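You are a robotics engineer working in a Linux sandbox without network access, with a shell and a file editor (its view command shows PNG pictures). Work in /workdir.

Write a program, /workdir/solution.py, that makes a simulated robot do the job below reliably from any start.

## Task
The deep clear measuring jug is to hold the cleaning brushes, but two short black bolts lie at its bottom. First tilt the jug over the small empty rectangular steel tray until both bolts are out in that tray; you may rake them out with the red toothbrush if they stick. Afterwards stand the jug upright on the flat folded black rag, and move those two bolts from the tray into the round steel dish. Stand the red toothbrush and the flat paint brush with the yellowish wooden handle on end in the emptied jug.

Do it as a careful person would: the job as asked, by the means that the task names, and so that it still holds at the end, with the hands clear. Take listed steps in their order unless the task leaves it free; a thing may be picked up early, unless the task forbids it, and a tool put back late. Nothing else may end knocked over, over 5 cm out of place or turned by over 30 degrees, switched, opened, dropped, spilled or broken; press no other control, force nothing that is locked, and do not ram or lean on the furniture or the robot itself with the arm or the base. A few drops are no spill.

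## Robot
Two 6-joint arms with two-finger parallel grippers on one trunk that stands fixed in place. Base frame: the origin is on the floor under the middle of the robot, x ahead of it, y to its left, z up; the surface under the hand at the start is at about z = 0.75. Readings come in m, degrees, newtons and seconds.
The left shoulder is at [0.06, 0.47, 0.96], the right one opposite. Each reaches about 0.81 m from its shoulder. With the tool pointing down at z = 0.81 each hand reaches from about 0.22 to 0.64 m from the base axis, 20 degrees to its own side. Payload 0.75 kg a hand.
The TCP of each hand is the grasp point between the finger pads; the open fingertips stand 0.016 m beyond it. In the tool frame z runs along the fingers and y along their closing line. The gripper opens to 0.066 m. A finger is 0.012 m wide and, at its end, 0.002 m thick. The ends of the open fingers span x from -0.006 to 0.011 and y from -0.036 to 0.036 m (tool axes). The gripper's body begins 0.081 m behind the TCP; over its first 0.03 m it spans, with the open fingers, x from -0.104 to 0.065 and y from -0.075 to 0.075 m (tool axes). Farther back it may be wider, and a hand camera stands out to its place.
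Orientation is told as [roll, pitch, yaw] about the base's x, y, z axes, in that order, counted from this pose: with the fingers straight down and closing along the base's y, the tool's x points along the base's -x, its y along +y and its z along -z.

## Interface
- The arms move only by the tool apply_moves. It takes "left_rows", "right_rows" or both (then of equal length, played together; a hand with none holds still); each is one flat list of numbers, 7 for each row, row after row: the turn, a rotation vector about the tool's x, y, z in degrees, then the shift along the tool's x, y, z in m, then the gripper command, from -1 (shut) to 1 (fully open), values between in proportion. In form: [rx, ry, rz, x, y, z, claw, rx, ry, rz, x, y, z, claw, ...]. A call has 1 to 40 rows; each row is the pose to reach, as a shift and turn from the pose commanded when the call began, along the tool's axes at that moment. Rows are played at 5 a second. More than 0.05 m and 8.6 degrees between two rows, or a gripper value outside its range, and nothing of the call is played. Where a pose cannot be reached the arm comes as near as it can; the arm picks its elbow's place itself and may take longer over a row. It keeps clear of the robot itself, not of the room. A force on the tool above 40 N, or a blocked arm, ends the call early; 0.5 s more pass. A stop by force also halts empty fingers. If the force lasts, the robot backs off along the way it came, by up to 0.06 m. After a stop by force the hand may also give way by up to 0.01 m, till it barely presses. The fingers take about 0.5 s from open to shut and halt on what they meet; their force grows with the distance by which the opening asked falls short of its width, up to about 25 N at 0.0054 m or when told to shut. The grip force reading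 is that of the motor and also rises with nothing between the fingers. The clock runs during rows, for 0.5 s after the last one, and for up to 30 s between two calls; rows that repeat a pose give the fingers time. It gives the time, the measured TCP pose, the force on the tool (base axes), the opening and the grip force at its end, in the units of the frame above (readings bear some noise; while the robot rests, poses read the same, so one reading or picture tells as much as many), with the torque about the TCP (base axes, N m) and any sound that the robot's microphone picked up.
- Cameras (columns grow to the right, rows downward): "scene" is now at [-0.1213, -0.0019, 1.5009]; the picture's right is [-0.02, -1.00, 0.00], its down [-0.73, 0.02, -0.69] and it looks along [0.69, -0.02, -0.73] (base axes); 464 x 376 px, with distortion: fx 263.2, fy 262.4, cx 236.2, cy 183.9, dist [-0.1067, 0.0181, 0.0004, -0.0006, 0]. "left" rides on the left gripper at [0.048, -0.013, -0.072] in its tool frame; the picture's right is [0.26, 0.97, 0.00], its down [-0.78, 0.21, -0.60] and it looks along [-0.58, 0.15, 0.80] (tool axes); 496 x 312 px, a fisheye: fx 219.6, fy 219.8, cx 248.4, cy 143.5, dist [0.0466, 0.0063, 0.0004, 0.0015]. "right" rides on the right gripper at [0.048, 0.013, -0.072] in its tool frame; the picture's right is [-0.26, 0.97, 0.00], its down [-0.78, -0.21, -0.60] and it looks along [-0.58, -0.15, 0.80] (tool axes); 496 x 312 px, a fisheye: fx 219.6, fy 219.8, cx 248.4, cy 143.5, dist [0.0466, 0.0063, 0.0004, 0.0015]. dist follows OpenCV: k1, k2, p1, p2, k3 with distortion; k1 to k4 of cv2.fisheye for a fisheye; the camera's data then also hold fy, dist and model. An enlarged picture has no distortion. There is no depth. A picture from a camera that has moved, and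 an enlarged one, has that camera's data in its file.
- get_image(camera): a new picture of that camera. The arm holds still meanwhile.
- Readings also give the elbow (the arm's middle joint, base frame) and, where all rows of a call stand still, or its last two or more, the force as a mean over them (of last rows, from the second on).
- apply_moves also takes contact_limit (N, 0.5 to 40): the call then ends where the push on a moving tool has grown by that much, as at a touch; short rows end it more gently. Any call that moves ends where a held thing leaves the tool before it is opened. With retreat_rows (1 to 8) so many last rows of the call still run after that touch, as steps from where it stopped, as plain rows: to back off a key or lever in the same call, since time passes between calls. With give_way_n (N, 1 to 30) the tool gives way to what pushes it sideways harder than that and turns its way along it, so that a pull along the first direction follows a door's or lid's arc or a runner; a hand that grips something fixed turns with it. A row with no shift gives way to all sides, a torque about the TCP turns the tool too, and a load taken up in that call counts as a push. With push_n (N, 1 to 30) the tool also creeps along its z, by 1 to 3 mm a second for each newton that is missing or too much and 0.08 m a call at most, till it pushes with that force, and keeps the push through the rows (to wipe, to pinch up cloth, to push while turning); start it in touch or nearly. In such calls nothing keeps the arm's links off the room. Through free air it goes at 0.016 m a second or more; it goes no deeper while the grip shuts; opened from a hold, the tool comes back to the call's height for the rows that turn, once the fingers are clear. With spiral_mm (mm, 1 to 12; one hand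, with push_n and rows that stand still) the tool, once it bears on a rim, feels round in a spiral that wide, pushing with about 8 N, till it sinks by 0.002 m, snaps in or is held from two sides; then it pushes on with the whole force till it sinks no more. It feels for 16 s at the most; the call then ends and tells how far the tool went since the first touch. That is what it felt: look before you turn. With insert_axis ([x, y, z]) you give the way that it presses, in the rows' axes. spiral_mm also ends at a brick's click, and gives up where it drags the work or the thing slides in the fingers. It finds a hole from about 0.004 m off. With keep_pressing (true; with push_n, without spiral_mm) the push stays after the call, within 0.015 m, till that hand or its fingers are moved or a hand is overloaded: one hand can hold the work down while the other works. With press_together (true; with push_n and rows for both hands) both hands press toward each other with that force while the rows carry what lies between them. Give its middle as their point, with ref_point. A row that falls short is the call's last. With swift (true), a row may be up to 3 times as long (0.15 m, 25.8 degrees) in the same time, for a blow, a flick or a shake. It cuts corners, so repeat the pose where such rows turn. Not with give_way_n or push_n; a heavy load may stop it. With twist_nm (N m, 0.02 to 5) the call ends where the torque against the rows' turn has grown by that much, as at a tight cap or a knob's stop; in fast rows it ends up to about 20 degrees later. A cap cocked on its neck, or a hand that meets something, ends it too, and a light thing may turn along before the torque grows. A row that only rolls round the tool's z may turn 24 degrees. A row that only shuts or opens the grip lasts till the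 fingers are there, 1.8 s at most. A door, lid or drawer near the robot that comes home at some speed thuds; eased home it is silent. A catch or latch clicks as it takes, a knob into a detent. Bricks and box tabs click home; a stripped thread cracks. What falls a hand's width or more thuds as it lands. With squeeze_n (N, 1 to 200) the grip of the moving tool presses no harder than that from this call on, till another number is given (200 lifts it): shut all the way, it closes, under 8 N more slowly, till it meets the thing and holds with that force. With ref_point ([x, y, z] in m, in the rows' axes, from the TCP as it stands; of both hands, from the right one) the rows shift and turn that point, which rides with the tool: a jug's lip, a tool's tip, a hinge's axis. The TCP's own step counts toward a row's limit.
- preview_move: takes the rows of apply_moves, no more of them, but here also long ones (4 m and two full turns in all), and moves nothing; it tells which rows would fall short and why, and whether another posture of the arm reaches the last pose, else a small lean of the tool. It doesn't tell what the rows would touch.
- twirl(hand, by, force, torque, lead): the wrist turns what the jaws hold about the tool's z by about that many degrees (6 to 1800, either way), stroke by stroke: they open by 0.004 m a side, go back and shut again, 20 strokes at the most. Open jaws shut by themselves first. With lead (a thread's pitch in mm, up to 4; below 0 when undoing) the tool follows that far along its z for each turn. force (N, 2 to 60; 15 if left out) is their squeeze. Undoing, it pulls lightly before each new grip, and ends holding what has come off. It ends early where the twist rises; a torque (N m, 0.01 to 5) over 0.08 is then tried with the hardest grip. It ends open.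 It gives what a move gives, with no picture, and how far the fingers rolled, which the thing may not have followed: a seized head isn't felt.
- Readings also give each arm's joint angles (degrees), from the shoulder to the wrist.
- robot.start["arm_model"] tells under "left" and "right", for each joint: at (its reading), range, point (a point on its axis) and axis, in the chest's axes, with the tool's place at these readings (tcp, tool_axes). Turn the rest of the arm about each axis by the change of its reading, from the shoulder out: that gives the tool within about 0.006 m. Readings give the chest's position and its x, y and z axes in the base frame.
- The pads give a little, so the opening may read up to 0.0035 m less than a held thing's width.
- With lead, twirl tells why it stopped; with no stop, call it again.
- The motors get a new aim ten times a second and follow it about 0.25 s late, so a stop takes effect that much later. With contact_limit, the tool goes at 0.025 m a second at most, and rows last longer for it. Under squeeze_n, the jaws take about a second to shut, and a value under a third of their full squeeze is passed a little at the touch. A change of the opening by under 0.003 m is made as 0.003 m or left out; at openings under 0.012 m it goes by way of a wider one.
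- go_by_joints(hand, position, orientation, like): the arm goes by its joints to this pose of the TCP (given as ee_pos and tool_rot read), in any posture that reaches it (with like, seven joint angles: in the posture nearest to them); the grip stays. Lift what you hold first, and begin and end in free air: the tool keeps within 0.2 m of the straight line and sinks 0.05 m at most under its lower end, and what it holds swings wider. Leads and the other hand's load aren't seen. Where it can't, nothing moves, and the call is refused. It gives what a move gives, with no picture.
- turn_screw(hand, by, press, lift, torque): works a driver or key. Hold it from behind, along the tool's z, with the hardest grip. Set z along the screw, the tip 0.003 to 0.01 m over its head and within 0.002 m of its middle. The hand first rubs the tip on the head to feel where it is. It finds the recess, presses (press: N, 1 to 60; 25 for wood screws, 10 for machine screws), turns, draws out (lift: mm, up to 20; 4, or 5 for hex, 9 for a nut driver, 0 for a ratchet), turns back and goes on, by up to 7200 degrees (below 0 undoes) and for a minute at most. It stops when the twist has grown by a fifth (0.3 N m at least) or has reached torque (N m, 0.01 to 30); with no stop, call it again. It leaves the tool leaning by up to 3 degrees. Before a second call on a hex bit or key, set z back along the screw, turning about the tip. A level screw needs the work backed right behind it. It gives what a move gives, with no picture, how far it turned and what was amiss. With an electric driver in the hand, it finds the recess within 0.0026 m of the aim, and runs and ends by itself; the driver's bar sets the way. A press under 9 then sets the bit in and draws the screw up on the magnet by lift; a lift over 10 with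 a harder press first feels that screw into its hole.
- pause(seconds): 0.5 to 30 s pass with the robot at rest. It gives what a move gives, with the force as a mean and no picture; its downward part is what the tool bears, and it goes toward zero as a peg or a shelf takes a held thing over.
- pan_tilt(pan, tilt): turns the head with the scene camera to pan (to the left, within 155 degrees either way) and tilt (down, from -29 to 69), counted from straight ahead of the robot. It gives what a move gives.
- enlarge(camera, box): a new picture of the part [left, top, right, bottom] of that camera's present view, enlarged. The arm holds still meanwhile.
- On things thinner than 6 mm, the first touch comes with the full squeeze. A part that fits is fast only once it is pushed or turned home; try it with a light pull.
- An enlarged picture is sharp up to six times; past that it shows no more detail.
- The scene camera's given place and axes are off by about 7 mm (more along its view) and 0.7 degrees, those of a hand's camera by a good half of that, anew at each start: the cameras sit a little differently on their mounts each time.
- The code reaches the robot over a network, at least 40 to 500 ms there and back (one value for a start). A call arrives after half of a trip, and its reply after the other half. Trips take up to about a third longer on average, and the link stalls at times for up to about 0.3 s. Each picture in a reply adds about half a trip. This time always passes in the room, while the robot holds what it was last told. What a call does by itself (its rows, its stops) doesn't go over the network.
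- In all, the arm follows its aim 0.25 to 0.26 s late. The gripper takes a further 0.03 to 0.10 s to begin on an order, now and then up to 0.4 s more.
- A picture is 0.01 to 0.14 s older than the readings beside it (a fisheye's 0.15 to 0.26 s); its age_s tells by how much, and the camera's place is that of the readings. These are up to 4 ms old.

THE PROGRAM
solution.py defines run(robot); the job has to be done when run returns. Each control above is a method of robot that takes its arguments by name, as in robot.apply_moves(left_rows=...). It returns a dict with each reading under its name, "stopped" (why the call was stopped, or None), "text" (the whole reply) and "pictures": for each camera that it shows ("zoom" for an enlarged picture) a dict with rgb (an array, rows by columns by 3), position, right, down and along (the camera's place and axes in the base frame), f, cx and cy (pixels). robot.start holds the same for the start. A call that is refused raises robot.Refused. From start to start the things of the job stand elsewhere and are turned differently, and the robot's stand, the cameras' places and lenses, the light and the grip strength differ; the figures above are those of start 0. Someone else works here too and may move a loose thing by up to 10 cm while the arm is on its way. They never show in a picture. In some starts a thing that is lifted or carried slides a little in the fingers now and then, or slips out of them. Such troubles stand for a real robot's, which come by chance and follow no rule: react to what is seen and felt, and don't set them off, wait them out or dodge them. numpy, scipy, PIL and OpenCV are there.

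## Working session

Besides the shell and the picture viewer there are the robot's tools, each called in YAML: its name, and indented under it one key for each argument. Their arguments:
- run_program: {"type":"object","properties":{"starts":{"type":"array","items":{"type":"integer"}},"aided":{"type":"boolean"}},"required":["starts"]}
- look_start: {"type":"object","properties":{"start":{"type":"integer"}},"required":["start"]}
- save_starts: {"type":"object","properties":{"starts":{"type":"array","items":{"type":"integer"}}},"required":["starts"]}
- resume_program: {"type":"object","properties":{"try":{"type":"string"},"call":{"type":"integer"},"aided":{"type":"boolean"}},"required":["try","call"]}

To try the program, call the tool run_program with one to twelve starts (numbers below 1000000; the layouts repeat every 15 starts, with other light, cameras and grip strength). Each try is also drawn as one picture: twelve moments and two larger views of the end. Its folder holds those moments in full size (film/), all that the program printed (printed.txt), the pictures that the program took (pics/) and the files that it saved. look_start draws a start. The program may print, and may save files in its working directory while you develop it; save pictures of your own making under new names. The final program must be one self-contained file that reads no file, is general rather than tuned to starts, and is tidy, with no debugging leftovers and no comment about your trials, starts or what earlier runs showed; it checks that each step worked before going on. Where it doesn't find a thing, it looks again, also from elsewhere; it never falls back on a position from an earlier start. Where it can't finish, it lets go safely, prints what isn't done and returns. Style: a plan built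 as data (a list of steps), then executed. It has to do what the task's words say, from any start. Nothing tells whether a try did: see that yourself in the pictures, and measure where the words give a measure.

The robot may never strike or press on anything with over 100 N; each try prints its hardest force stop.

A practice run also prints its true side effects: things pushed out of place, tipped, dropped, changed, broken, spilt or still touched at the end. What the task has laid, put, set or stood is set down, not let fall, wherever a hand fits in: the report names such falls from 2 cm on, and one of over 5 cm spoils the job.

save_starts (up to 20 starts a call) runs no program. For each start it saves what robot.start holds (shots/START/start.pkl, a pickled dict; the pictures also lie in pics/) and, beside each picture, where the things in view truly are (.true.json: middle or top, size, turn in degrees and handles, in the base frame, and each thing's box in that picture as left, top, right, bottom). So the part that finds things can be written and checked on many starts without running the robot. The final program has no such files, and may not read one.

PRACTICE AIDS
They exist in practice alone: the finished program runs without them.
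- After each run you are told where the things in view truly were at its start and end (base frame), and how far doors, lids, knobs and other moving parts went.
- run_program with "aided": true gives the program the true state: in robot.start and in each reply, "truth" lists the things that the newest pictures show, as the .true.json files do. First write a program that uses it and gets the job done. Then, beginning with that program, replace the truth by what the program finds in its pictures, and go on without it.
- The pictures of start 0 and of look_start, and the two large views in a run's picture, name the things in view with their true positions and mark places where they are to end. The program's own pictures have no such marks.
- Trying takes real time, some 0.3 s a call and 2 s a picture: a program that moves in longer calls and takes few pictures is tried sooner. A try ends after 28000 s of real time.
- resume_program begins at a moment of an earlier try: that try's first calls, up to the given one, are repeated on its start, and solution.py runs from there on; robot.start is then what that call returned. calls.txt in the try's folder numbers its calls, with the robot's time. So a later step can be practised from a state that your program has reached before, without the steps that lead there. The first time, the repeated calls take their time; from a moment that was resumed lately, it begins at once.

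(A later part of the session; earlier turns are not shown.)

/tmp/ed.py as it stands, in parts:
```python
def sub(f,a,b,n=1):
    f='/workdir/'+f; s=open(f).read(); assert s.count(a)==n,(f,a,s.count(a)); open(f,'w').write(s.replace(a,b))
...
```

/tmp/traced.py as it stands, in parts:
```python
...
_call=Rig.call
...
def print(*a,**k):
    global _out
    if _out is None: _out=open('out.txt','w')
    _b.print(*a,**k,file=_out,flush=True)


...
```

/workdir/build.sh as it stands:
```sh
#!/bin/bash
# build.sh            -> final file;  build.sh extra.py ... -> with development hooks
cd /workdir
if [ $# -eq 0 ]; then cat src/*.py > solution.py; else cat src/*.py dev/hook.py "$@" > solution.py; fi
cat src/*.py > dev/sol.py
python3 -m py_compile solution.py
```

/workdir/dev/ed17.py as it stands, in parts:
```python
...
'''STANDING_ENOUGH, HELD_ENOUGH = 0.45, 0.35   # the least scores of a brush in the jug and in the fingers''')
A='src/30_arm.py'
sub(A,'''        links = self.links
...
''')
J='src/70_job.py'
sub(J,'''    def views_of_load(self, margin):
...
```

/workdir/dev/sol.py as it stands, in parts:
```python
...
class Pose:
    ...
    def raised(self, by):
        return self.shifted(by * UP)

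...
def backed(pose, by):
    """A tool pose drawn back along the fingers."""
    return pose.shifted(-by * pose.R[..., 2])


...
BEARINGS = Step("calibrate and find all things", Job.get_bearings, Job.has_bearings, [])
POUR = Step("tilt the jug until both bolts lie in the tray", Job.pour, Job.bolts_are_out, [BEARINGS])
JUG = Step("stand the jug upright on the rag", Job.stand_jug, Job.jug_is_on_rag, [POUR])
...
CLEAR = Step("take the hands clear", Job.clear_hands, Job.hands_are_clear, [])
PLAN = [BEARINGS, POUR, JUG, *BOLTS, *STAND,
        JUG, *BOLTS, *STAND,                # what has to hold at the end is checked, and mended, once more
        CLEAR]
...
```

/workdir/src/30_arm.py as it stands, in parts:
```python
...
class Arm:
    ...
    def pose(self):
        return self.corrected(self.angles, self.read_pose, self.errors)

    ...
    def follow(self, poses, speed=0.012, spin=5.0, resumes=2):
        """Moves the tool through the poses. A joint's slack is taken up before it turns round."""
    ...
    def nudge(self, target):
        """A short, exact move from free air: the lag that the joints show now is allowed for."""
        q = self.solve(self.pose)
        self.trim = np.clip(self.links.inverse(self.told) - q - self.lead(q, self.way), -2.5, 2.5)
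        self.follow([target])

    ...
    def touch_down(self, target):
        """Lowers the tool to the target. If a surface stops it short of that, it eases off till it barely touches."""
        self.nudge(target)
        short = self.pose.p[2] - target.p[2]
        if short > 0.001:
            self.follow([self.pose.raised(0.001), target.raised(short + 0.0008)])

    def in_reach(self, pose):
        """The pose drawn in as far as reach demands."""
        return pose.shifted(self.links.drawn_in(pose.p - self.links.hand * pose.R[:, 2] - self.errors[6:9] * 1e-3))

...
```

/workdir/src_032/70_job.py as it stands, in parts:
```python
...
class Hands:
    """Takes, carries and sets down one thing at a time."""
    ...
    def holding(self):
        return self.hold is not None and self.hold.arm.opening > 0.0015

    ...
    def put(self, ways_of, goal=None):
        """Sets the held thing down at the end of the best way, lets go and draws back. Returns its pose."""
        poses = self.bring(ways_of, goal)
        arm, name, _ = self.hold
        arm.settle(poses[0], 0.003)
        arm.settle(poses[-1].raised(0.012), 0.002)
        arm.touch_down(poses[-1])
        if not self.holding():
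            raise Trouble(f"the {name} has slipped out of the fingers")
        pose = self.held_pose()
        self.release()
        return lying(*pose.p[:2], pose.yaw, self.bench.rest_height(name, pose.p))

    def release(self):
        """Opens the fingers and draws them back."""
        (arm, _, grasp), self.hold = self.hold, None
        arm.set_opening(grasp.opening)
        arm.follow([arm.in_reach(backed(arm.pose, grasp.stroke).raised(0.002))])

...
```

```bash
cd /workdir && python3 - <<'EOF'
import cv2,numpy as np,glob
rows=[]
for k in ('zoom','right'):
    t=[]
    for r in ('039','040','041'):
        im=cv2.imread(glob.glob(f'runs/{r}_start49/pics/*_{k}.png')[0]); im=cv2.resize(im,(620,int(620*im.shape[0]/im.shape[1])),interpolation=cv2.INTER_CUBIC); t.append(im)
    rows.append(np.hstack(t))
im=np.vstack(rows); im=(255*(im/255.)**0.7).astype(np.uint8)
cv2.imwrite('v/a.png',im)
EOF
```

```text
(no output)
```

View /workdir/v/a.png

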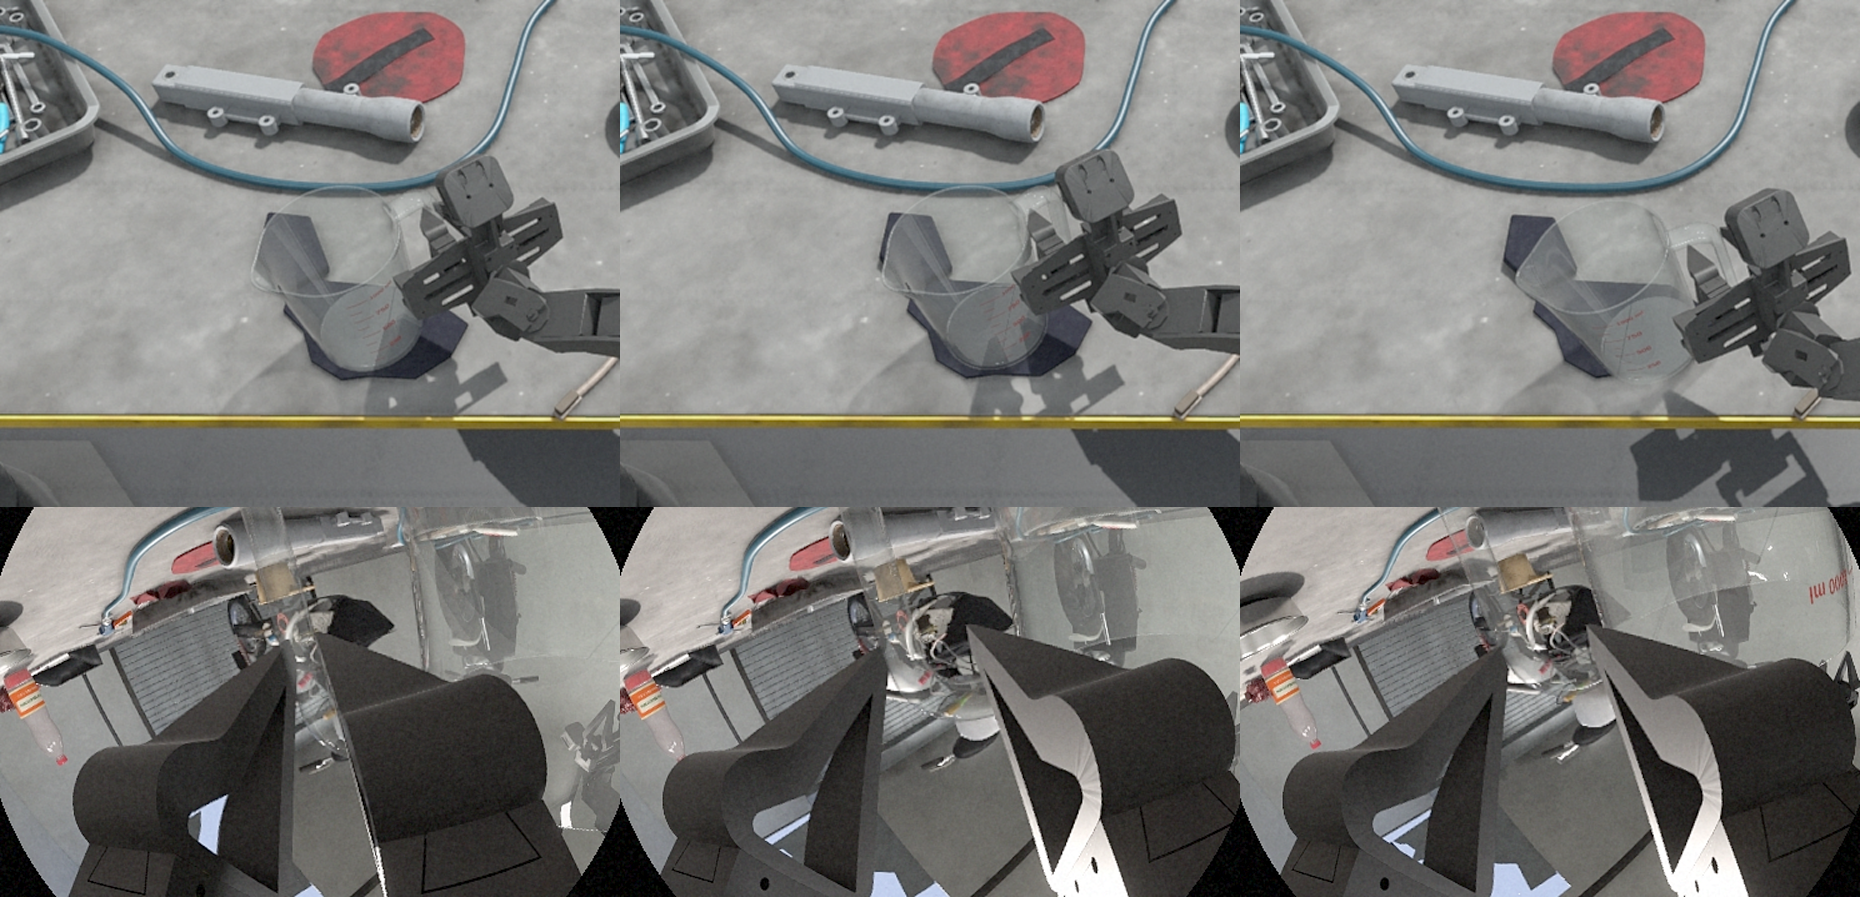

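```bash
cd /workdir/dev && export OMP_NUM_THREADS=1 OPENBLAS_NUM_THREADS=1; cat > jugset.py <<'EOF'
import re,glob,pickle,sys,numpy as np
from sol import Pose
for d in sorted(sum((glob.glob(f'/workdir/runs/{k}_*') for k in sys.argv[1:]),[])):
    try: L=pickle.load(open(d+'/log.pkl','rb')); lines=open(d+'/out.txt').read().split('\n')
    except Exception: continue
    mv=[]
    for l in lines:
        m=re.match(r'\s+#(\d+) t=\S+ (\w) n=(\d+) p=\[(.*?)\] z=\[(.*?)\] q=\[(.*?)\] w=(\S+)',l)
        if m: mv.append((int(m[1]),m[2],np.array(m[4].split(),float),np.array(m[5].split(),float),float(m[7])))
    out=[]
    for i in range(1,len(mv)-1):
        if 0.007<mv[i-1][4]<0.0105 and abs(mv[i][4]-0.031)<0.001 and mv[i][2][2]>0.83 and mv[i][3][2]>-0.55:
            e=[e for e in L if e['n']<mv[i][0]][-1]; h=e.get('hold')
            if not h or h[1]!='jug': continue
            e=[e for e in L if e['n']<mv[i][0] and e['cam']=='scene'][-1]; h=e['hold']
            t=[x for x in e['truth'] or [] if x['name']=='measuring jug']
            if not t: continue
            t=t[0]; k=1
            while mv[i+k][4]>0.03 and np.linalg.norm(mv[i+k][2]-mv[i][2])<0.05: k+=1
            # true height of the tool over the jug's foot at the last look
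            rel=h[4][2]-(t['centre'][2]-0.072)
            zj=mv[i-1][2][2]-rel
            rag='rag' in e['tag']; floor=0.755 if rag else 0.750
            exp=mv[i-1][2][2]-0.075*mv[i-1][3][2]
            out.append(f"{mv[i][1]} {'rag' if rag else 'ben'} lean{np.degrees(np.arccos(-mv[i][3][2])):.0f} hang {1e3*(zj-floor):+.0f} spring {1e3*(mv[i][2][2]-mv[i-1][2][2]):+.0f} out {1e3*(mv[i+k][2][2]-exp):+.0f} tcp {1e3*(mv[i][2][2]-floor):.0f}")
    print(d.split('/')[3],' | '.join(out))
EOF
python3 jugset.py 026 028 030 031 034 037 038
```

```text
026_start49 r ben lean63 hang -1 spring +3 out +4 tcp 99 | l rag lean76 hang -1 spring +0 out -1 tcp 104
026_start50 r ben lean62 hang +2 spring +1 out +3 tcp 98 | l rag lean75 hang -2 spring +0 out -1 tcp 101
026_start53 r ben lean63 hang +1 spring +4 out +9 tcp 101 | r rag lean75 hang +2 spring +0 out +4 tcp 105
026_start56 r ben lean65 hang +8 spring +4 out +10 tcp 110 | l rag lean77 hang -0 spring +0 out -0 tcp 104
026_start57 r rag lean75 hang -1 spring +2 out +4 tcp 105
026_start58 r rag lean76 hang +2 spring +3 out +4 tcp 106
026_start61 l rag lean76 hang +0 spring +0 out -1 tcp 107
026_start62 r ben lean65 hang +0 spring +2 out +4 tcp 98 | r rag lean76 hang +2 spring +0 out -0 tcp 106
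026_start63 r ben lean61 hang +1 spring +5 out +9 tcp 106 | l rag lean75 hang +4 spring +0 out +4 tcp 107
026_start65 l rag lean76 hang +1 spring +0 out +2 tcp 103
026_start66 r ben lean75 hang +0 spring +0 out +2 tcp 103 | l rag lean76 hang +3 spring +2 out +4 tcp 108
026_start68 r ben lean65 hang -2 spring -1 out +2 tcp 95 | r rag lean75 hang -1 spring +0 out +3 tcp 106
028_start102 r ben lean61 hang +2 spring +0 out +2 tcp 101 | r rag lean75 hang -1 spring +0 out +2 tcp 101
028_start107 r ben lean66 hang -1 spring +1 out +2 tcp 98 | r rag lean74 hang +3 spring +0 out +5 tcp 105
028_start109 r ben lean59 hang -0 spring +0 out +1 tcp 105 | l rag lean76 hang -4 spring +0 out +1 tcp 108
028_start110 r ben lean65 hang -1 spring +1 out +5 tcp 94 | l rag lean76 hang -0 spring +0 out +2 tcp 112
030_start0 r rag lean77 hang +1 spring +8 out +14 tcp 116
030_start10 r rag lean74 hang -0 spring +1 out +5 tcp 103
030_start3 r ben lean80 hang +2 spring +2 out +2 tcp 114 | l rag lean75 hang -1 spring +0 out +1 tcp 104
030_start7 r ben lean76 hang -1 spring +0 out +1 tcp 102 | l rag lean76 hang -0 spring +0 out +1 tcp 103
031_start69 r ben lean63 hang -1 spring -1 out +0 tcp 97 | r rag lean75 hang +0 spring +0 out +1 tcp 103
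031_start70 r ben lean68 hang +1 spring +0 out +3 tcp 104 | r rag lean73 hang +1 spring +4 out +8 tcp 111
031_start71 r ben lean61 hang +5 spring +2 out +4 tcp 102 | l rag lean76 hang +0 spring +1 out +2 tcp 106
031_start72 r ben lean65 hang -2 spring +1 out +1 tcp 100 | r rag lean76 hang +7 spring +3 out +6 tcp 114
031_start73 r ben lean63 hang -1 spring +2 out +2 tcp 98 | r rag lean74 hang +0 spring +2 out +3 tcp 105
031_start74 r ben lean64 hang -1 spring +0 out +0 tcp 99 | r rag lean74 hang -1 spring +0 out -2 tcp 102
031_start75 r ben lean69 hang -1 spring +0 out +1 tcp 106 | r ben lean69 hang -1 spring +2 out +4 tcp 103 | r rag lean73 hang +0 spring +0 out +2 tcp 109
031_start76 r ben lean64 hang +5 spring +0 out +7 tcp 99 | l rag lean75 hang -3 spring +0 out -0 tcp 101
031_start77 r ben lean65 hang -0 spring +1 out +2 tcp 97 | r rag lean76 hang +2 spring +0 out +1 tcp 108
031_start78 r ben lean62 hang -0 spring +2 out +3 tcp 98 | l rag lean76 hang +0 spring +0 out +1 tcp 105
031_start79 r ben lean61 hang -1 spring +2 out +2 tcp 100 | l rag lean76 hang -4 spring +0 out +0 tcp 106
031_start80 r ben lean61 hang -0 spring +1 out +3 tcp 107 | l rag lean76 hang -1 spring +0 out +2 tcp 103
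034_start205 r ben lean65 hang +0 spring +0 out +4 tcp 98 | r rag lean74 hang -3 spring +0 out +4 tcp 101
034_start212 r ben lean63 hang -0 spring +1 out +2 tcp 98 | r rag lean74 hang -2 spring +1 out +3 tcp 105
037_start212 r ben lean61 hang +2 spring +0 out -1 tcp 97 | r rag lean73 hang -1 spring +1 out +1 tcp 107
037_start49 r ben lean64 hang +1 spring +1 out +3 tcp 96 | r rag lean75 hang +2 spring +1 out +4 tcp 103
037_start70 r ben lean63 hang +5 spring +2 out +4 tcp 102 | r rag lean75 hang +2 spring +1 out +6 tcp 105
038_start205 r ben lean65 hang -0 spring +0 out +1 tcp 95 | r rag lean75 hang -2 spring +3 out +7 tcp 106
038_start212 r ben lean61 hang -1 spring +0 out +1 tcp 97 | r rag lean74 hang -3 spring +1 out +3 tcp 104
038_start49 r ben lean63 hang +3 spring +1 out +4 tcp 99 | r rag lean76 hang +5 spring +7 out +8 tcp 116
038_start56 r ben lean64 hang +1 spring +0 out +3 tcp 96 | l rag lean76 hang +2 spring +0 out +0 tcp 103
038_start58 r ben lean65 hang -3 spring +1 out +0 tcp 99 | r rag lean71 hang +1 spring +1 out +2 tcp 106
038_start70 r ben lean63 hang -0 spring +0 out +1 tcp 102 | r rag lean76 hang -2 spring +4 out +8 tcp 107
```

```bash
cd /workdir && python3 - <<'EOF'
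import sys; sys.path.insert(0,'dev')
from ed import sub, between
sub('src/30_arm.py','''    def in_reach(self, pose):''','''    def bear_down(self, target):
        """Lowers a heavy load to the target and on in small steps, until it rests and the tool no longer follows."""
        self.nudge(target)
        for _ in range(3):
            start = self.pose
            self.nudge(start.raised(-0.005))
            if self.pose.p[2] > start.p[2] - 0.0025:
                break

    def in_reach(self, pose):''')
sub('src/70_job.py','''        arm.touch_down(poses[-1])
        if not self.holding():''','''        lower = arm.bear_down if name == "jug" else arm.touch_down
        lower(poses[-1])
        if not self.holding():''')
sub('src/70_job.py','''        arm.follow([arm.in_reach(backed(arm.pose, grasp.stroke).raised(0.002))])''','''        arm.nudge(arm.in_reach(backed(arm.pose, grasp.stroke).raised(0.002)))''')
EOF
cat > dev/jugonly.py <<'EOF'

# ---- development: only the jug steps, with the true jug pose after each move of a set-down
PLAN[:] = [BEARINGS, POUR, JUG, CLEAR]
def _peek_truth(rig,tag):
    r=_call(rig,'enlarge',camera='scene',box=[120,110,340,250])
    print('      TRUE',tag,[(x['centre'],x['yaw'],x.get('tilt')) for x in r['truth'] if x['name'] in('measuring jug','folded dark rag')])
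_rel=Hands.release
def _rel2(self):
    arm=self.hold.arm; _peek_truth(self.rig,'before'); so=arm.set_opening
    def so2(w): so(w); _peek_truth(self.rig,'opened')
    arm.set_opening=so2
    try: _rel(self)
    finally: del arm.set_opening
    _peek_truth(self.rig,'out')
Hands.release=_rel2
EOF
./build.sh dev/dbg.py dev/jugonly.py
```

```text
(no output)
```

run_program:
  starts: [49,0,72,56,70,109]
  aided: true

```text
start 49: the program ran to its end; ended at 318 s after 131 calls; force stops 0; side effects: none; picture: runs/042_start49/film.png
truly, at the start (base frame, m): measuring jug middle [0.45, -0.015, 0.822], turned -90.0 degrees; small steel tray middle [0.43, -0.28, 0.766], turned -90.0 degrees; folded dark rag middle [0.36, 0.291, 0.757], turned -129.0 degrees; steel parts dish middle [0.631, -0.071, 0.771], turned 11.0 degrees; old toothbrush middle [0.291, 0.008, 0.757], turned 141.0 degrees; parts brush middle [0.279, -0.106, 0.754], turned -155.0 degrees
truly, at the end (base frame, m): measuring jug middle [0.338, 0.245, 0.827], turned -2.0 degrees; small steel tray middle [0.43, -0.28, 0.766], turned -90.0 degrees; folded dark rag middle [0.36, 0.291, 0.757], turned -129.0 degrees; short bolt middle [0.437, -0.293, 0.759], turned -60.0 degrees; steel parts dish middle [0.631, -0.071, 0.771], turned 11.0 degrees; short bolt middle [0.41, -0.261, 0.759], turned 164.0 degrees; old toothbrush middle [0.291, 0.008, 0.757], turned 141.0 degrees; parts brush middle [0.279, -0.106, 0.754], turned -155.0 degrees; unwashed fork leg middle [0.283, -0.838, 0.772], turned -90.0 degrees; green cloth middle [0.437, -0.506, 0.762], its own corners [[0.346, -0.53, 0.751], [0.424, -0.582, 0.751], [0.491, -0.472, 0.751], [0.333, -0.475, 0.751]],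 46% lying open; red screwdriver middle [0.527, 0.73, 0.77], turned -32.0 degrees; fork inner tube middle [0.372, -0.89, 0.762], turned 0.0 degrees
The job is done.
END clock 315.9 calls 125 pictures 52 cpu 124

start 0: the program ran to its end; ended at 299 s after 152 calls; force stops 0; side effects: none; picture: runs/042_start0/film.png
truly, at the start (base frame, m): measuring jug middle [0.45, -0.115, 0.822], turned -90.0 degrees; small steel tray middle [0.43, -0.38, 0.766], turned -90.0 degrees; folded dark rag middle [0.397, 0.259, 0.757], turned -101.0 degrees; short bolt middle [0.45, -0.092, 0.759], turned -90.0 degrees; steel parts dish middle [0.725, -0.239, 0.771], turned -97.0 degrees; short bolt middle [0.45, -0.132, 0.759], turned -90.0 degrees; old toothbrush middle [0.34, -0.191, 0.757], turned -90.0 degrees; parts brush middle [0.27, -0.205, 0.754], turned -125.0 degrees; green cloth middle [0.437, -0.605, 0.762], its own corners [[0.346, -0.63, 0.751], [0.424, -0.682, 0.751], [0.491, -0.572, 0.751], [0.333, -0.575, 0.751]], 46% lying open
truly, at the end (base frame, m): measuring jug middle [0.39, 0.195, 0.827], turned -62.0 degrees; small steel tray middle [0.43, -0.38, 0.766], turned -90.0 degrees; folded dark rag middle [0.397, 0.262, 0.757], turned -101.0 degrees; short bolt middle [0.416, -0.383, 0.759], turned 166.0 degrees; steel parts dish middle [0.725, -0.239, 0.771], turned -97.0 degrees; short bolt middle [0.388, -0.338, 0.759], turned 127.0 degrees; old toothbrush middle [0.34, -0.191, 0.757], turned -90.0 degrees; parts brush middle [0.27, -0.205, 0.754], turned -125.0 degrees; green cloth middle [0.437, -0.605, 0.762], its own corners [[0.346, -0.63, 0.751], [0.424, -0.682, 0.751], [0.491, -0.572, 0.751], [0.333, -0.575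, 0.751]], 46% lying open; red screwdriver middle [0.527, 0.63, 0.77], turned -32.0 degrees; unwashed fork leg middle [0.283, -0.938, 0.772], turned -90.0 degrees; ratchet handle middle [0.579, 0.722, 0.804], turned -165.0 degrees; club hammer middle [0.662, 0.707, 0.789], turned -163.0 degrees
The job is done.
END clock 297.9 calls 143 pictures 60 cpu 140

start 72: the program ran to its end; ended at 263 s after 132 calls; force stops 0; side effects: none; picture: runs/042_start72/film.png
truly, at the start (base frame, m): measuring jug middle [0.45, -0.065, 0.822], turned -90.0 degrees; small steel tray middle [0.43, -0.33, 0.766], turned -90.0 degrees; folded dark rag middle [0.361, 0.134, 0.757], turned 179.0 degrees; steel parts dish middle [0.62, -0.09, 0.771], turned -169.0 degrees; old toothbrush middle [0.295, -0.047, 0.757], turned 132.0 degrees; parts brush middle [0.28, -0.207, 0.754], turned -90.0 degrees
truly, at the end (base frame, m): measuring jug middle [0.294, 0.131, 0.827], turned -139.0 degrees; small steel tray middle [0.43, -0.33, 0.766], turned -90.0 degrees; folded dark rag middle [0.362, 0.137, 0.757], turned 178.0 degrees; short bolt middle [0.462, -0.314, 0.759], turned 67.0 degrees; steel parts dish middle [0.62, -0.09, 0.771], turned -169.0 degrees; short bolt middle [0.478, -0.361, 0.759], turned -53.0 degrees; old toothbrush middle [0.295, -0.047, 0.757], turned 132.0 degrees; parts brush middle [0.28, -0.207, 0.754], turned -90.0 degrees; green cloth middle [0.437, -0.555, 0.762], its own corners [[0.346, -0.58, 0.751], [0.424, -0.632, 0.751], [0.491, -0.522, 0.751], [0.333, -0.525, 0.751]], 46% lying open; unwashed fork leg middle [0.283, -0.888, 0.772], turned -90.0 degrees; red screwdriver middle [0.527, 0.68, 0.77], turned -32.0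 degrees
The job is done.
END clock 262.5 calls 126 pictures 52 cpu 122

start 56: the program ran to its end; ended at 293 s after 125 calls; force stops 0; side effects: none; picture: runs/042_start56/film.png
truly, at the start (base frame, m): measuring jug middle [0.45, 0.085, 0.822], turned -90.0 degrees; small steel tray middle [0.43, -0.18, 0.766], turned -90.0 degrees; folded dark rag middle [0.33, 0.436, 0.757], turned -80.0 degrees; steel parts dish middle [0.61, 0.06, 0.771], turned -92.0 degrees; old toothbrush middle [0.34, 0.008, 0.757], turned -90.0 degrees; parts brush middle [0.268, 0.023, 0.754], turned 130.0 degrees
truly, at the end (base frame, m): measuring jug middle [0.349, 0.372, 0.827], turned -38.0 degrees; small steel tray middle [0.43, -0.18, 0.766], turned -90.0 degrees; folded dark rag middle [0.33, 0.436, 0.757], turned -80.0 degrees; short bolt middle [0.435, -0.212, 0.759], turned 35.0 degrees; steel parts dish middle [0.61, 0.06, 0.771], turned -92.0 degrees; short bolt middle [0.456, -0.177, 0.759], turned 7.0 degrees; old toothbrush middle [0.34, 0.008, 0.757], turned -90.0 degrees; parts brush middle [0.268, 0.023, 0.754], turned 130.0 degrees; unwashed fork leg middle [0.283, -0.738, 0.772], turned -90.0 degrees; fork inner tube middle [0.372, -0.79, 0.762], turned 0.0 degrees; fork inner tube middle [0.412, -0.79, 0.762], turned 0.0 degrees; fork spring middle [0.457, -0.8, 0.758], turned 0.0 degrees; green cloth middle [0.437, -0.406, 0.762], its own corners [[0.346, -0.43, 0.751], [0.424, -0.482, 0.751], [0.491, -0.372, 0.751], [0.333, -0.375, 0.751]], 46% lying open; fork spring middle [0.485, -0.8, 0.758], turned 0.0 degrees
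The job is done.
END clock 291.4 calls 119 pictures 52 cpu 128

start 70: the program ran to its end; ended at 263 s after 127 calls; force stops 0; side effects: none; picture: runs/042_start70/film.png
truly, at the start (base frame, m): measuring jug middle [0.45, -0.115, 0.822], turned -90.0 degrees; small steel tray middle [0.43, -0.38, 0.766], turned -90.0 degrees; folded dark rag middle [0.336, 0.141, 0.757], turned -75.0 degrees; short bolt middle [0.45, -0.093, 0.759], turned -90.0 degrees; steel parts dish middle [0.744, -0.264, 0.771], turned -90.0 degrees; short bolt middle [0.45, -0.133, 0.759], turned -90.0 degrees; old toothbrush middle [0.292, -0.106, 0.757], turned -146.0 degrees; parts brush middle [0.28, -0.257, 0.754], turned -90.0 degrees; 14 mm socket middle [0.573, 0.568, 0.769], turned -90.0 degrees; red screwdriver middle [0.527, 0.63, 0.77], turned -32.0 degrees; club hammer middle [0.662, 0.707, 0.789], turned -163.0 degrees; blue pliers middle [0.623, 0.642, 0.764], turned 16.0 degrees; fork leg middle [0.625, 0.296, 0.772], turned -103.0 degrees; ratchet handle middle [0.579, 0.722, 0.804], turned -165.0 degrees; blue pliers handle middle [0.6, 0.657, 0.763], turned to 0.0 degrees (shut 0.0, open 30.0); T-handle socket wrench middle [0.638, 0.627, 0.765], turned -149.0 degrees
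truly, at the end (base frame, m): measuring jug middle [0.351, 0.078, 0.827], turned -58.0 degrees; small steel tray middle [0.43, -0.38, 0.766], turned -90.0 degrees; folded dark rag middle [0.336, 0.142, 0.757], turned -75.0 degrees; short bolt middle [0.422, -0.407, 0.759], turned -147.0 degrees; steel parts dish middle [0.744, -0.264, 0.771], turned -90.0 degrees; short bolt middle [0.458, -0.365, 0.759], turned 103.0 degrees; old toothbrush middle [0.292, -0.106, 0.757], turned -146.0 degrees; parts brush middle [0.28, -0.257, 0.754], turned -90.0 degrees; green cloth middle [0.437, -0.606, 0.762], its own corners [[0.346, -0.63, 0.751], [0.424, -0.682, 0.751], [0.491, -0.572, 0.751], [0.333, -0.575, 0.751]], 46% lying open; red screwdriver middle [0.527, 0.63, 0.77], turned -32.0 degrees; unwashed fork leg middle [0.283, -0.938, 0.772], turned -90.0 degrees
truly, parts that move: blue pliers handle turns from 0 (shut) to 30 (open) degrees: 0 at the start, 0 to 0 on the way, 0 at the end
The job is done.
END clock 262.4 calls 121 pictures 52 cpu 126

start 109: the program ran to its end; ended at 269 s after 125 calls; force stops 0; side effects: none; picture: runs/042_start109/film.png
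truly, at the start (base frame, m): measuring jug middle [0.45, -0.015, 0.822], turned -90.0 degrees; small steel tray middle [0.43, -0.28, 0.766], turned -90.0 degrees; folded dark rag middle [0.36, 0.291, 0.757], turned -129.0 degrees; steel parts dish middle [0.631, -0.071, 0.771], turned 11.0 degrees; old toothbrush middle [0.291, 0.008, 0.757], turned 141.0 degrees; parts brush middle [0.279, -0.106, 0.754], turned -155.0 degrees
truly, at the end (base frame, m): measuring jug middle [0.328, 0.236, 0.827], turned -51.0 degrees; small steel tray middle [0.43, -0.28, 0.766], turned -90.0 degrees; folded dark rag middle [0.359, 0.292, 0.757], turned -129.0 degrees; short bolt middle [0.413, -0.276, 0.759], turned 151.0 degrees; steel parts dish middle [0.631, -0.071, 0.771], turned 11.0 degrees; short bolt middle [0.428, -0.299, 0.759], turned 176.0 degrees; old toothbrush middle [0.291, 0.008, 0.757], turned 141.0 degrees; parts brush middle [0.279, -0.106, 0.754], turned -155.0 degrees; unwashed fork leg middle [0.283, -0.838, 0.772], turned -90.0 degrees; green cloth middle [0.437, -0.505, 0.762], its own corners [[0.346, -0.53, 0.751], [0.424, -0.582, 0.751], [0.491, -0.472, 0.751], [0.333, -0.475, 0.751]], 46% lying open; red screwdriver middle [0.527, 0.73, 0.77], turned -32.0 degrees; fork inner tube middle [0.373, -0.89, 0.762], turned 0.0 degrees
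The job is done.
END clock 268.4 calls 119 pictures 52 cpu 127
```

```bash
cd /workdir; for d in runs/042_*; do echo == $d; grep -B4 -A4 "TRUE before" $d/out.txt | sed 's/ q=.*w=/ w=/; s/gf=.* F=/F=/; s/right joints allow.*//; s/left joints allow.*//; s/ t=[0-9.]*//' | cut -c1-120; done | head -150
```

```text
== runs/042_start0
  #63 r n=7 p=[ 0.532 -0.195  0.874] z=[ 0.27  0.91 -0.32] w=0.0092 F=[-13.3, -4.1, 4.5]
  #64 r n=2 p=[ 0.531 -0.195  0.871] z=[ 0.27  0.91 -0.31] w=0.0092 F=[4.0, 1.5, 3.5]
  #65 r n=4 p=[ 0.531 -0.196  0.859] z=[ 0.27  0.91 -0.31] w=0.0092 F=[-11.7, -2.2, 6.0]
  #66 r n=2 p=[ 0.532 -0.195  0.858] z=[ 0.28  0.91 -0.31] w=0.0092 F=[-12.5, -3.5, 7.8]
      TRUE before [([0.465, -0.155, 0.823], -21.0, 1), ([0.397, 0.259, 0.757], -101.0, 0)]
  #67 r n=3 p=[ 0.532 -0.196  0.857] z=[ 0.27  0.91 -0.31] w=0.0314 F=[-12.2, -1.0, 6.1]
      TRUE opened [([0.464, -0.155, 0.822], -21.0, 0), ([0.397, 0.259, 0.757], -101.0, 0)]
  #68 r n=10 p=[ 0.511 -0.263  0.88 ] z=[ 0.26  0.91 -0.31] w=0.0314 F=[13.2, 1.3, -9.3]
      TRUE out [([0.464, -0.155, 0.822], -21.0, 0), ([0.397, 0.259, 0.757], -101.0, 0)]
--
  #96 r n=7 p=[ 0.535 -0.181  0.865] z=[ 0.28  0.84 -0.46] w=0.0062 F=[2.8, -0.7, 4.2]
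  #97 r n=2 p=[ 0.536 -0.182  0.859] z=[ 0.27  0.84 -0.47] w=0.0062 F=[-14.8, -3.1, 3.8]
  #98 r n=2 p=[ 0.536 -0.183  0.848] z=[ 0.27  0.84 -0.46] w=0.0062 F=[-11.5, -4.4, 4.5]
  #99 r n=2 p=[ 0.537 -0.183  0.847] z=[ 0.28  0.85 -0.46] w=0.0062 F=[-13.1, -4.3, 8.2]
      TRUE before [([0.467, -0.155, 0.823], -19.0, 0), ([0.397, 0.259, 0.757], -101.0, 0)]
  #100 r n=3 p=[ 0.538 -0.183  0.847] z=[ 0.28  0.85 -0.45] w=0.0311 F=[-9.5, -2.4, 6.5]
      TRUE opened [([0.467, -0.155, 0.822], -19.0, 0), ([0.397, 0.259, 0.757], -101.0, 0)]
  #101 r n=10 p=[ 0.516 -0.246  0.88 ] z=[ 0.27  0.85 -0.46] w=0.0311 F=[14.0, 2.7, -8.7]
      TRUE out [([0.467, -0.155, 0.822], -19.0, 0), ([0.397, 0.259, 0.757], -101.0, 0)]
--
  #135 r n=8 p=[0.421 0.117 0.884] z=[ 0.83  0.49 -0.28] w=0.009 F=[-6.8, -18.5, 4.5]
  #136 r n=4 p=[0.42  0.115 0.878] z=[ 0.83  0.49 -0.28] w=0.009 F=[1.8, 2.9, 2.5]
  #137 r n=4 p=[0.42  0.116 0.866] z=[ 0.83  0.48 -0.28] w=0.009 F=[-6.7, -17.6, 6.9]
  #138 r n=2 p=[0.42  0.117 0.864] z=[ 0.83  0.48 -0.28] w=0.009 F=[-5.6, -16.3, 8.2]
      TRUE before [([0.39, 0.195, 0.827], -62.0, 0), ([0.397, 0.262, 0.757], -101.0, 0)]
  #139 r n=3 p=[0.42  0.118 0.863] z=[ 0.83  0.48 -0.28] w=0.0308 F=[-2.2, -5.7, 4.6]
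      TRUE opened [([0.39, 0.195, 0.827], -62.0, 0), ([0.397, 0.262, 0.757], -101.0, 0)]
  #140 r n=11 p=[0.359 0.08  0.881] z=[ 0.83  0.49 -0.29] w=0.0308 F=[6.5, 16.9, -9.1]
      TRUE out [([0.39, 0.195, 0.827], -62.0, 0), ([0.397, 0.262, 0.757], -101.0, 0)]
== runs/042_start109
  #76 r n=2 p=[ 0.443 -0.044  0.86 ] z=[ 0.89 -0.12 -0.44] w=0.0065 F=[-7.9, -19.7, 4.1]
  #77 r n=4 p=[ 0.443 -0.042  0.851] z=[ 0.89 -0.11 -0.44] w=0.0065 F=[-4.0, -9.1, 3.6]
  #78 r n=2 p=[ 0.443 -0.043  0.847] z=[ 0.89 -0.11 -0.43] w=0.0065 F=[-3.6, -7.2, 5.2]
  #79 r n=2 p=[ 0.444 -0.042  0.846] z=[ 0.9  -0.11 -0.43] w=0.0065 F=[-3.8, -7.7, 7.9]
      TRUE before [([0.447, 0.038, 0.823], -99.0, 1), ([0.36, 0.291, 0.757], -129.0, 0)]
  #80 r n=3 p=[ 0.443 -0.042  0.843] z=[ 0.9  -0.11 -0.43] w=0.0313 F=[-3.4, -10.1, 5.1]
      TRUE opened [([0.448, 0.039, 0.822], -99.0, 0), ([0.36, 0.291, 0.757], -129.0, 0)]
  #81 r n=10 p=[ 0.376 -0.034  0.872] z=[ 0.9  -0.12 -0.43] w=0.0313 F=[6.8, 17.9, -9.6]
      TRUE out [([0.448, 0.039, 0.822], -99.0, 0), ([0.36, 0.291, 0.757], -129.0, 0)]
--
  #111 l n=6 p=[0.381 0.174 0.871] z=[ 0.76  0.6  -0.25] w=0.0092 F=[-3.9, 9.3, 5.0]
  #112 l n=4 p=[0.38  0.172 0.861] z=[ 0.76  0.6  -0.25] w=0.0092 F=[-4.7, 13.3, 6.1]
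  #113 l n=2 p=[0.38  0.171 0.858] z=[ 0.76  0.6  -0.25] w=0.0092 F=[-5.1, 15.0, 8.9]
  #114 l n=2 p=[0.381 0.17  0.856] z=[ 0.77  0.59 -0.25] w=0.0092 F=[-4.0, 10.8, 11.2]
      TRUE before [([0.329, 0.235, 0.827], -51.0, 1), ([0.359, 0.291, 0.757], -129.0, 0)]
  #115 l n=3 p=[0.381 0.17  0.856] z=[ 0.76  0.59 -0.25] w=0.0311 F=[-1.2, 3.8, 1.4]
      TRUE opened [([0.328, 0.236, 0.827], -51.0, 0), ([0.359, 0.292, 0.757], -129.0, 0)]
  #116 l n=10 p=[0.325 0.127 0.872] z=[ 0.76  0.59 -0.25] w=0.0311 F=[-3.8, 17.5, 5.1]
      TRUE out [([0.328, 0.236, 0.827], -51.0, 0), ([0.359, 0.292, 0.757], -129.0, 0)]
== runs/042_start49
  #77 r n=2 p=[0.499 0.047 0.861] z=[-0.05  0.89 -0.46] w=0.0091 F=[-17.9, -13.8, 3.1]
  #78 r n=4 p=[0.5   0.047 0.851] z=[-0.05  0.89 -0.45] w=0.0091 F=[-14.9, -12.9, 4.3]
  #79 r n=2 p=[0.5   0.048 0.847] z=[-0.05  0.89 -0.45] w=0.0091 F=[-21.1, -17.2, 6.3]
  #80 r n=2 p=[0.501 0.049 0.847] z=[-0.05  0.89 -0.45] w=0.0091 F=[-20.3, -16.7, 8.3]
      TRUE before [([0.415, 0.052, 0.823], 0.0, 1), ([0.36, 0.291, 0.757], -129.0, 0)]
  #81 r n=3 p=[0.501 0.049 0.844] z=[-0.05  0.89 -0.45] w=0.0311 F=[-17.0, -14.2, 5.0]
      TRUE opened [([0.414, 0.052, 0.822], 0.0, 0), ([0.36, 0.291, 0.757], -129.0, 0)]
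  #82 r n=11 p=[ 0.503 -0.02   0.876] z=[-0.05  0.89 -0.45] w=0.0311 F=[20.2, 13.8, -8.8]
      TRUE out [([0.414, 0.052, 0.822], 0.0, 0), ([0.36, 0.291, 0.757], -129.0, 0)]
--
  #117 l n=2 p=[0.422 0.252 0.909] z=[-0.02 -0.97 -0.25] w=0.0091 F=[-14.4, -0.2, 3.8]
  #118 l n=5 p=[0.423 0.252 0.877] z=[-0.02 -0.97 -0.25] w=0.0091 F=[-13.4, 2.9, 4.5]
  #119 l n=4 p=[0.425 0.25  0.864] z=[-0.02 -0.97 -0.25] w=0.0091 F=[-13.5, 2.4, 5.7]
  #120 l n=2 p=[0.426 0.25  0.862] z=[-0.02 -0.97 -0.25] w=0.0091 F=[-11.6, 1.3, 9.4]
      TRUE before [([0.34, 0.245, 0.827], -2.0, 1), ([0.36, 0.291, 0.757], -129.0, 0)]
  #121 l n=3 p=[0.426 0.25  0.862] z=[-0.02 -0.97 -0.25] w=0.0311 F=[-0.8, -1.9, 1.2]
      TRUE opened [([0.338, 0.245, 0.827], -2.0, 0), ([0.36, 0.291, 0.757], -129.0, 0)]
  #122 l n=10 p=[0.426 0.322 0.876] z=[-0.02 -0.97 -0.25] w=0.0311 F=[-1.8, -1.5, -9.2]
      TRUE out [([0.338, 0.245, 0.827], -2.0, 0), ([0.36, 0.291, 0.757], -129.0, 0)]
== runs/042_start56
  #74 r n=6 p=[0.459 0.052 0.857] z=[ 0.89  0.17 -0.42] w=0.0092 F=[-8.8, -18.7, 4.5]
  #75 r n=4 p=[0.459 0.052 0.849] z=[ 0.89  0.18 -0.42] w=0.0092 F=[0.6, 2.6, 2.8]
  #76 r n=2 p=[0.459 0.054 0.844] z=[ 0.89  0.18 -0.42] w=0.0092 F=[-7.6, -20.4, 5.6]
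  #77 r n=2 p=[0.46  0.055 0.844] z=[ 0.89  0.18 -0.41] w=0.0092 F=[-8.0, -19.8, 7.6]
      TRUE before [([0.452, 0.139, 0.823], -78.0, 1), ([0.33, 0.436, 0.757], -80.0, 0)]
  #78 r n=3 p=[0.46  0.055 0.842] z=[ 0.89  0.18 -0.41] w=0.0312 F=[-5.2, -14.0, 6.0]
      TRUE opened [([0.453, 0.14, 0.822], -78.0, 0), ([0.33, 0.436, 0.757], -80.0, 0)]
  #79 r n=11 p=[0.392 0.04  0.869] z=[ 0.89  0.18 -0.42] w=0.0312 F=[8.0, 18.5, -9.9]
      TRUE out [([0.453, 0.14, 0.822], -78.0, 0), ([0.33, 0.436, 0.757], -80.0, 0)]
--
  #111 l n=2 p=[0.412 0.314 0.872] z=[ 0.62  0.74 -0.25] w=0.0092 F=[-6.1, 9.2, 3.5]
  #112 l n=4 p=[0.41  0.313 0.862] z=[ 0.62  0.74 -0.25] w=0.0092 F=[-4.7, 8.9, 5.1]
  #113 l n=2 p=[0.41  0.313 0.858] z=[ 0.62  0.74 -0.25] w=0.0092 F=[-5.4, 7.6, 7.6]
  #114 l n=2 p=[0.41  0.311 0.855] z=[ 0.63  0.74 -0.25] w=0.0092 F=[-0.5, 1.9, 7.9]
      TRUE before [([0.349, 0.371, 0.827], -38.0, 1), ([0.33, 0.436, 0.756], -80.0, 0)]
  #115 l n=3 p=[0.41  0.311 0.853] z=[ 0.63  0.74 -0.25] w=0.0312 F=[-1.5, 3.5, 5.1]
      TRUE opened [([0.349, 0.372, 0.827], -38.0, 0), ([0.33, 0.436, 0.757], -80.0, 0)]
  #116 l n=10 p=[0.363 0.259 0.87 ] z=[ 0.63  0.74 -0.24] w=0.0312 F=[-0.3, 3.2, -7.6]
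      TRUE out [([0.349, 0.372, 0.827], -38.0, 0), ([0.33, 0.436, 0.757], -80.0, 0)]
== runs/042_start70
  #74 r n=6 p=[ 0.376 -0.201  0.86 ] z=[ 0.62 -0.62 -0.48] w=0.0091 F=[1.2, 5.5, 3.6]
  #75 r n=2 p=[ 0.375 -0.203  0.857] z=[ 0.61 -0.63 -0.47] w=0.0091 F=[1.0, 2.7, 2.5]
  #76 r n=4 p=[ 0.375 -0.205  0.846] z=[ 0.61 -0.64 -0.46] w=0.0091 F=[2.2, 6.4, 6.0]
  #77 r n=2 p=[ 0.376 -0.205  0.845] z=[ 0.62 -0.64 -0.46] w=0.0091 F=[-4.1, -5.0, 13.3]
      TRUE before [([0.441, -0.16, 0.823], -140.0, 1), ([0.336, 0.141, 0.757], -75.0, 0)]
  #78 r n=3 p=[ 0.376 -0.203  0.842] z=[ 0.62 -0.63 -0.47] w=0.0312 F=[0.9, 2.4, 3.6]
      TRUE opened [([0.442, -0.16, 0.822], -140.0, 0), ([0.336, 0.141, 0.757], -75.0, 0)]
  #79 r n=10 p=[ 0.328 -0.159  0.875] z=[ 0.62 -0.64 -0.46] w=0.0312 F=[-0.2, -4.9, -7.8]
      TRUE out [([0.442, -0.16, 0.822], -140.0, 0), ([0.336, 0.141, 0.757], -75.0, 0)]
--
  #113 r n=2 p=[0.386 0.006 0.87 ] z=[ 0.83  0.49 -0.26] w=0.0094 F=[-4.6, -14.3, 4.5]
  #114 r n=4 p=[0.387 0.007 0.861] z=[ 0.83  0.49 -0.26] w=0.0094 F=[-7.1, -12.7, 5.4]
  #115 r n=2 p=[0.387 0.007 0.857] z=[ 0.83  0.49 -0.26] w=0.0094 F=[-6.1, -13.0, 7.1]
  #116 r n=2 p=[0.388 0.007 0.856] z=[ 0.83  0.5  -0.26] w=0.0094 F=[-5.8, -12.4, 8.3]
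      TRUE before [([0.351, 0.077, 0.827], -58.0, 1), ([0.336, 0.142, 0.757], -75.0, 0)]
  #117 r n=3 p=[0.388 0.008 0.855] z=[ 0.83  0.5  -0.26] w=0.0312 F=[-4.7, -9.6, 6.0]
      TRUE opened [([0.351, 0.078, 0.827], -58.0, 0), ([0.336, 0.142, 0.757], -75.0, 0)]
  #118 r n=10 p=[ 0.327 -0.029  0.874] z=[ 0.83  0.49 -0.26] w=0.0312 F=[5.9, 13.2, -11.0]
      TRUE out [([0.351, 0.078, 0.827], -58.0, 0), ([0.336, 0.142, 0.757], -75.0, 0)]
== runs/042_start72
  #77 r n=5 p=[ 0.367 -0.153  0.866] z=[ 0.6  -0.64 -0.49] w=0.0092 F=[1.3, 3.6, 3.8]
  #78 r n=4 p=[ 0.366 -0.156  0.854] z=[ 0.6  -0.63 -0.49] w=0.0092 F=[0.8, 4.3, 3.0]
  #79 r n=2 p=[ 0.366 -0.157  0.85 ] z=[ 0.6  -0.64 -0.49] w=0.0092 F=[-5.5, -10.2, 7.2]
  #80 r n=2 p=[ 0.368 -0.155  0.85 ] z=[ 0.6  -0.63 -0.48] w=0.0092 F=[-9.6, -17.1, 10.8]
      TRUE before [([0.434, -0.108, 0.823], -142.0, 2), ([0.361, 0.134, 0.757], 179.0, 0)]
  #81 r n=3 p=[ 0.368 -0.154  0.846] z=[ 0.6  -0.63 -0.48] w=0.0313 F=[-4.4, -6.9, 4.6]
      TRUE opened [([0.436, -0.107, 0.822], -142.0, 0), ([0.361, 0.134, 0.757], 179.0, 0)]
  #82 r n=11 p=[ 0.323 -0.106  0.884] z=[ 0.61 -0.63 -0.48] w=0.0313 F=[-4.3, -18.4, 2.9]
      TRUE out [([0.436, -0.107, 0.822], -142.0, 0), ([0.361, 0.134, 0.757], 179.0, 0)]
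--
  #118 r n=2 p=[0.233 0.073 0.871] z=[-0.62  0.74 -0.27] w=0.0084 F=[-9.7, -10.9, 3.6]
  #119 r n=4 p=[0.235 0.073 0.86 ] z=[-0.62  0.74 -0.27] w=0.0084 F=[-11.5, -12.3, 5.1]
  #120 r n=2 p=[0.236 0.073 0.856] z=[-0.62  0.73 -0.27] w=0.0084 F=[-12.1, -12.0, 5.6]
  #121 r n=2 p=[0.237 0.075 0.855] z=[-0.62  0.74 -0.27] w=0.0084 F=[-10.7, -12.9, 9.2]
      TRUE before [([0.294, 0.13, 0.827], -139.0, 1), ([0.362, 0.137, 0.757], 178.0, 0)]
  #122 r n=3 p=[0.238 0.075 0.854] z=[-0.62  0.74 -0.27] w=0.0315 F=[-0.4, -2.0, 4.6]
      TRUE opened [([0.294, 0.131, 0.827], -139.0, 0), ([0.362, 0.137, 0.757], 178.0, 0)]
  #123 r n=10 p=[0.281 0.018 0.871] z=[-0.62  0.74 -0.27] w=0.0315 F=[9.5, 10.6, -8.1]
      TRUE out [([0.294, 0.131, 0.827], -139.0, 0), ([0.362, 0.137, 0.757], 178.0, 0)]
```

```bash
cd /workdir && ./build.sh && python3 dev/lint.py && md5sum solution.py
```

```text
unused def run
twice []
1996 lines
5e59835f0503b2d553d57d19f3efa83e  solution.py
```

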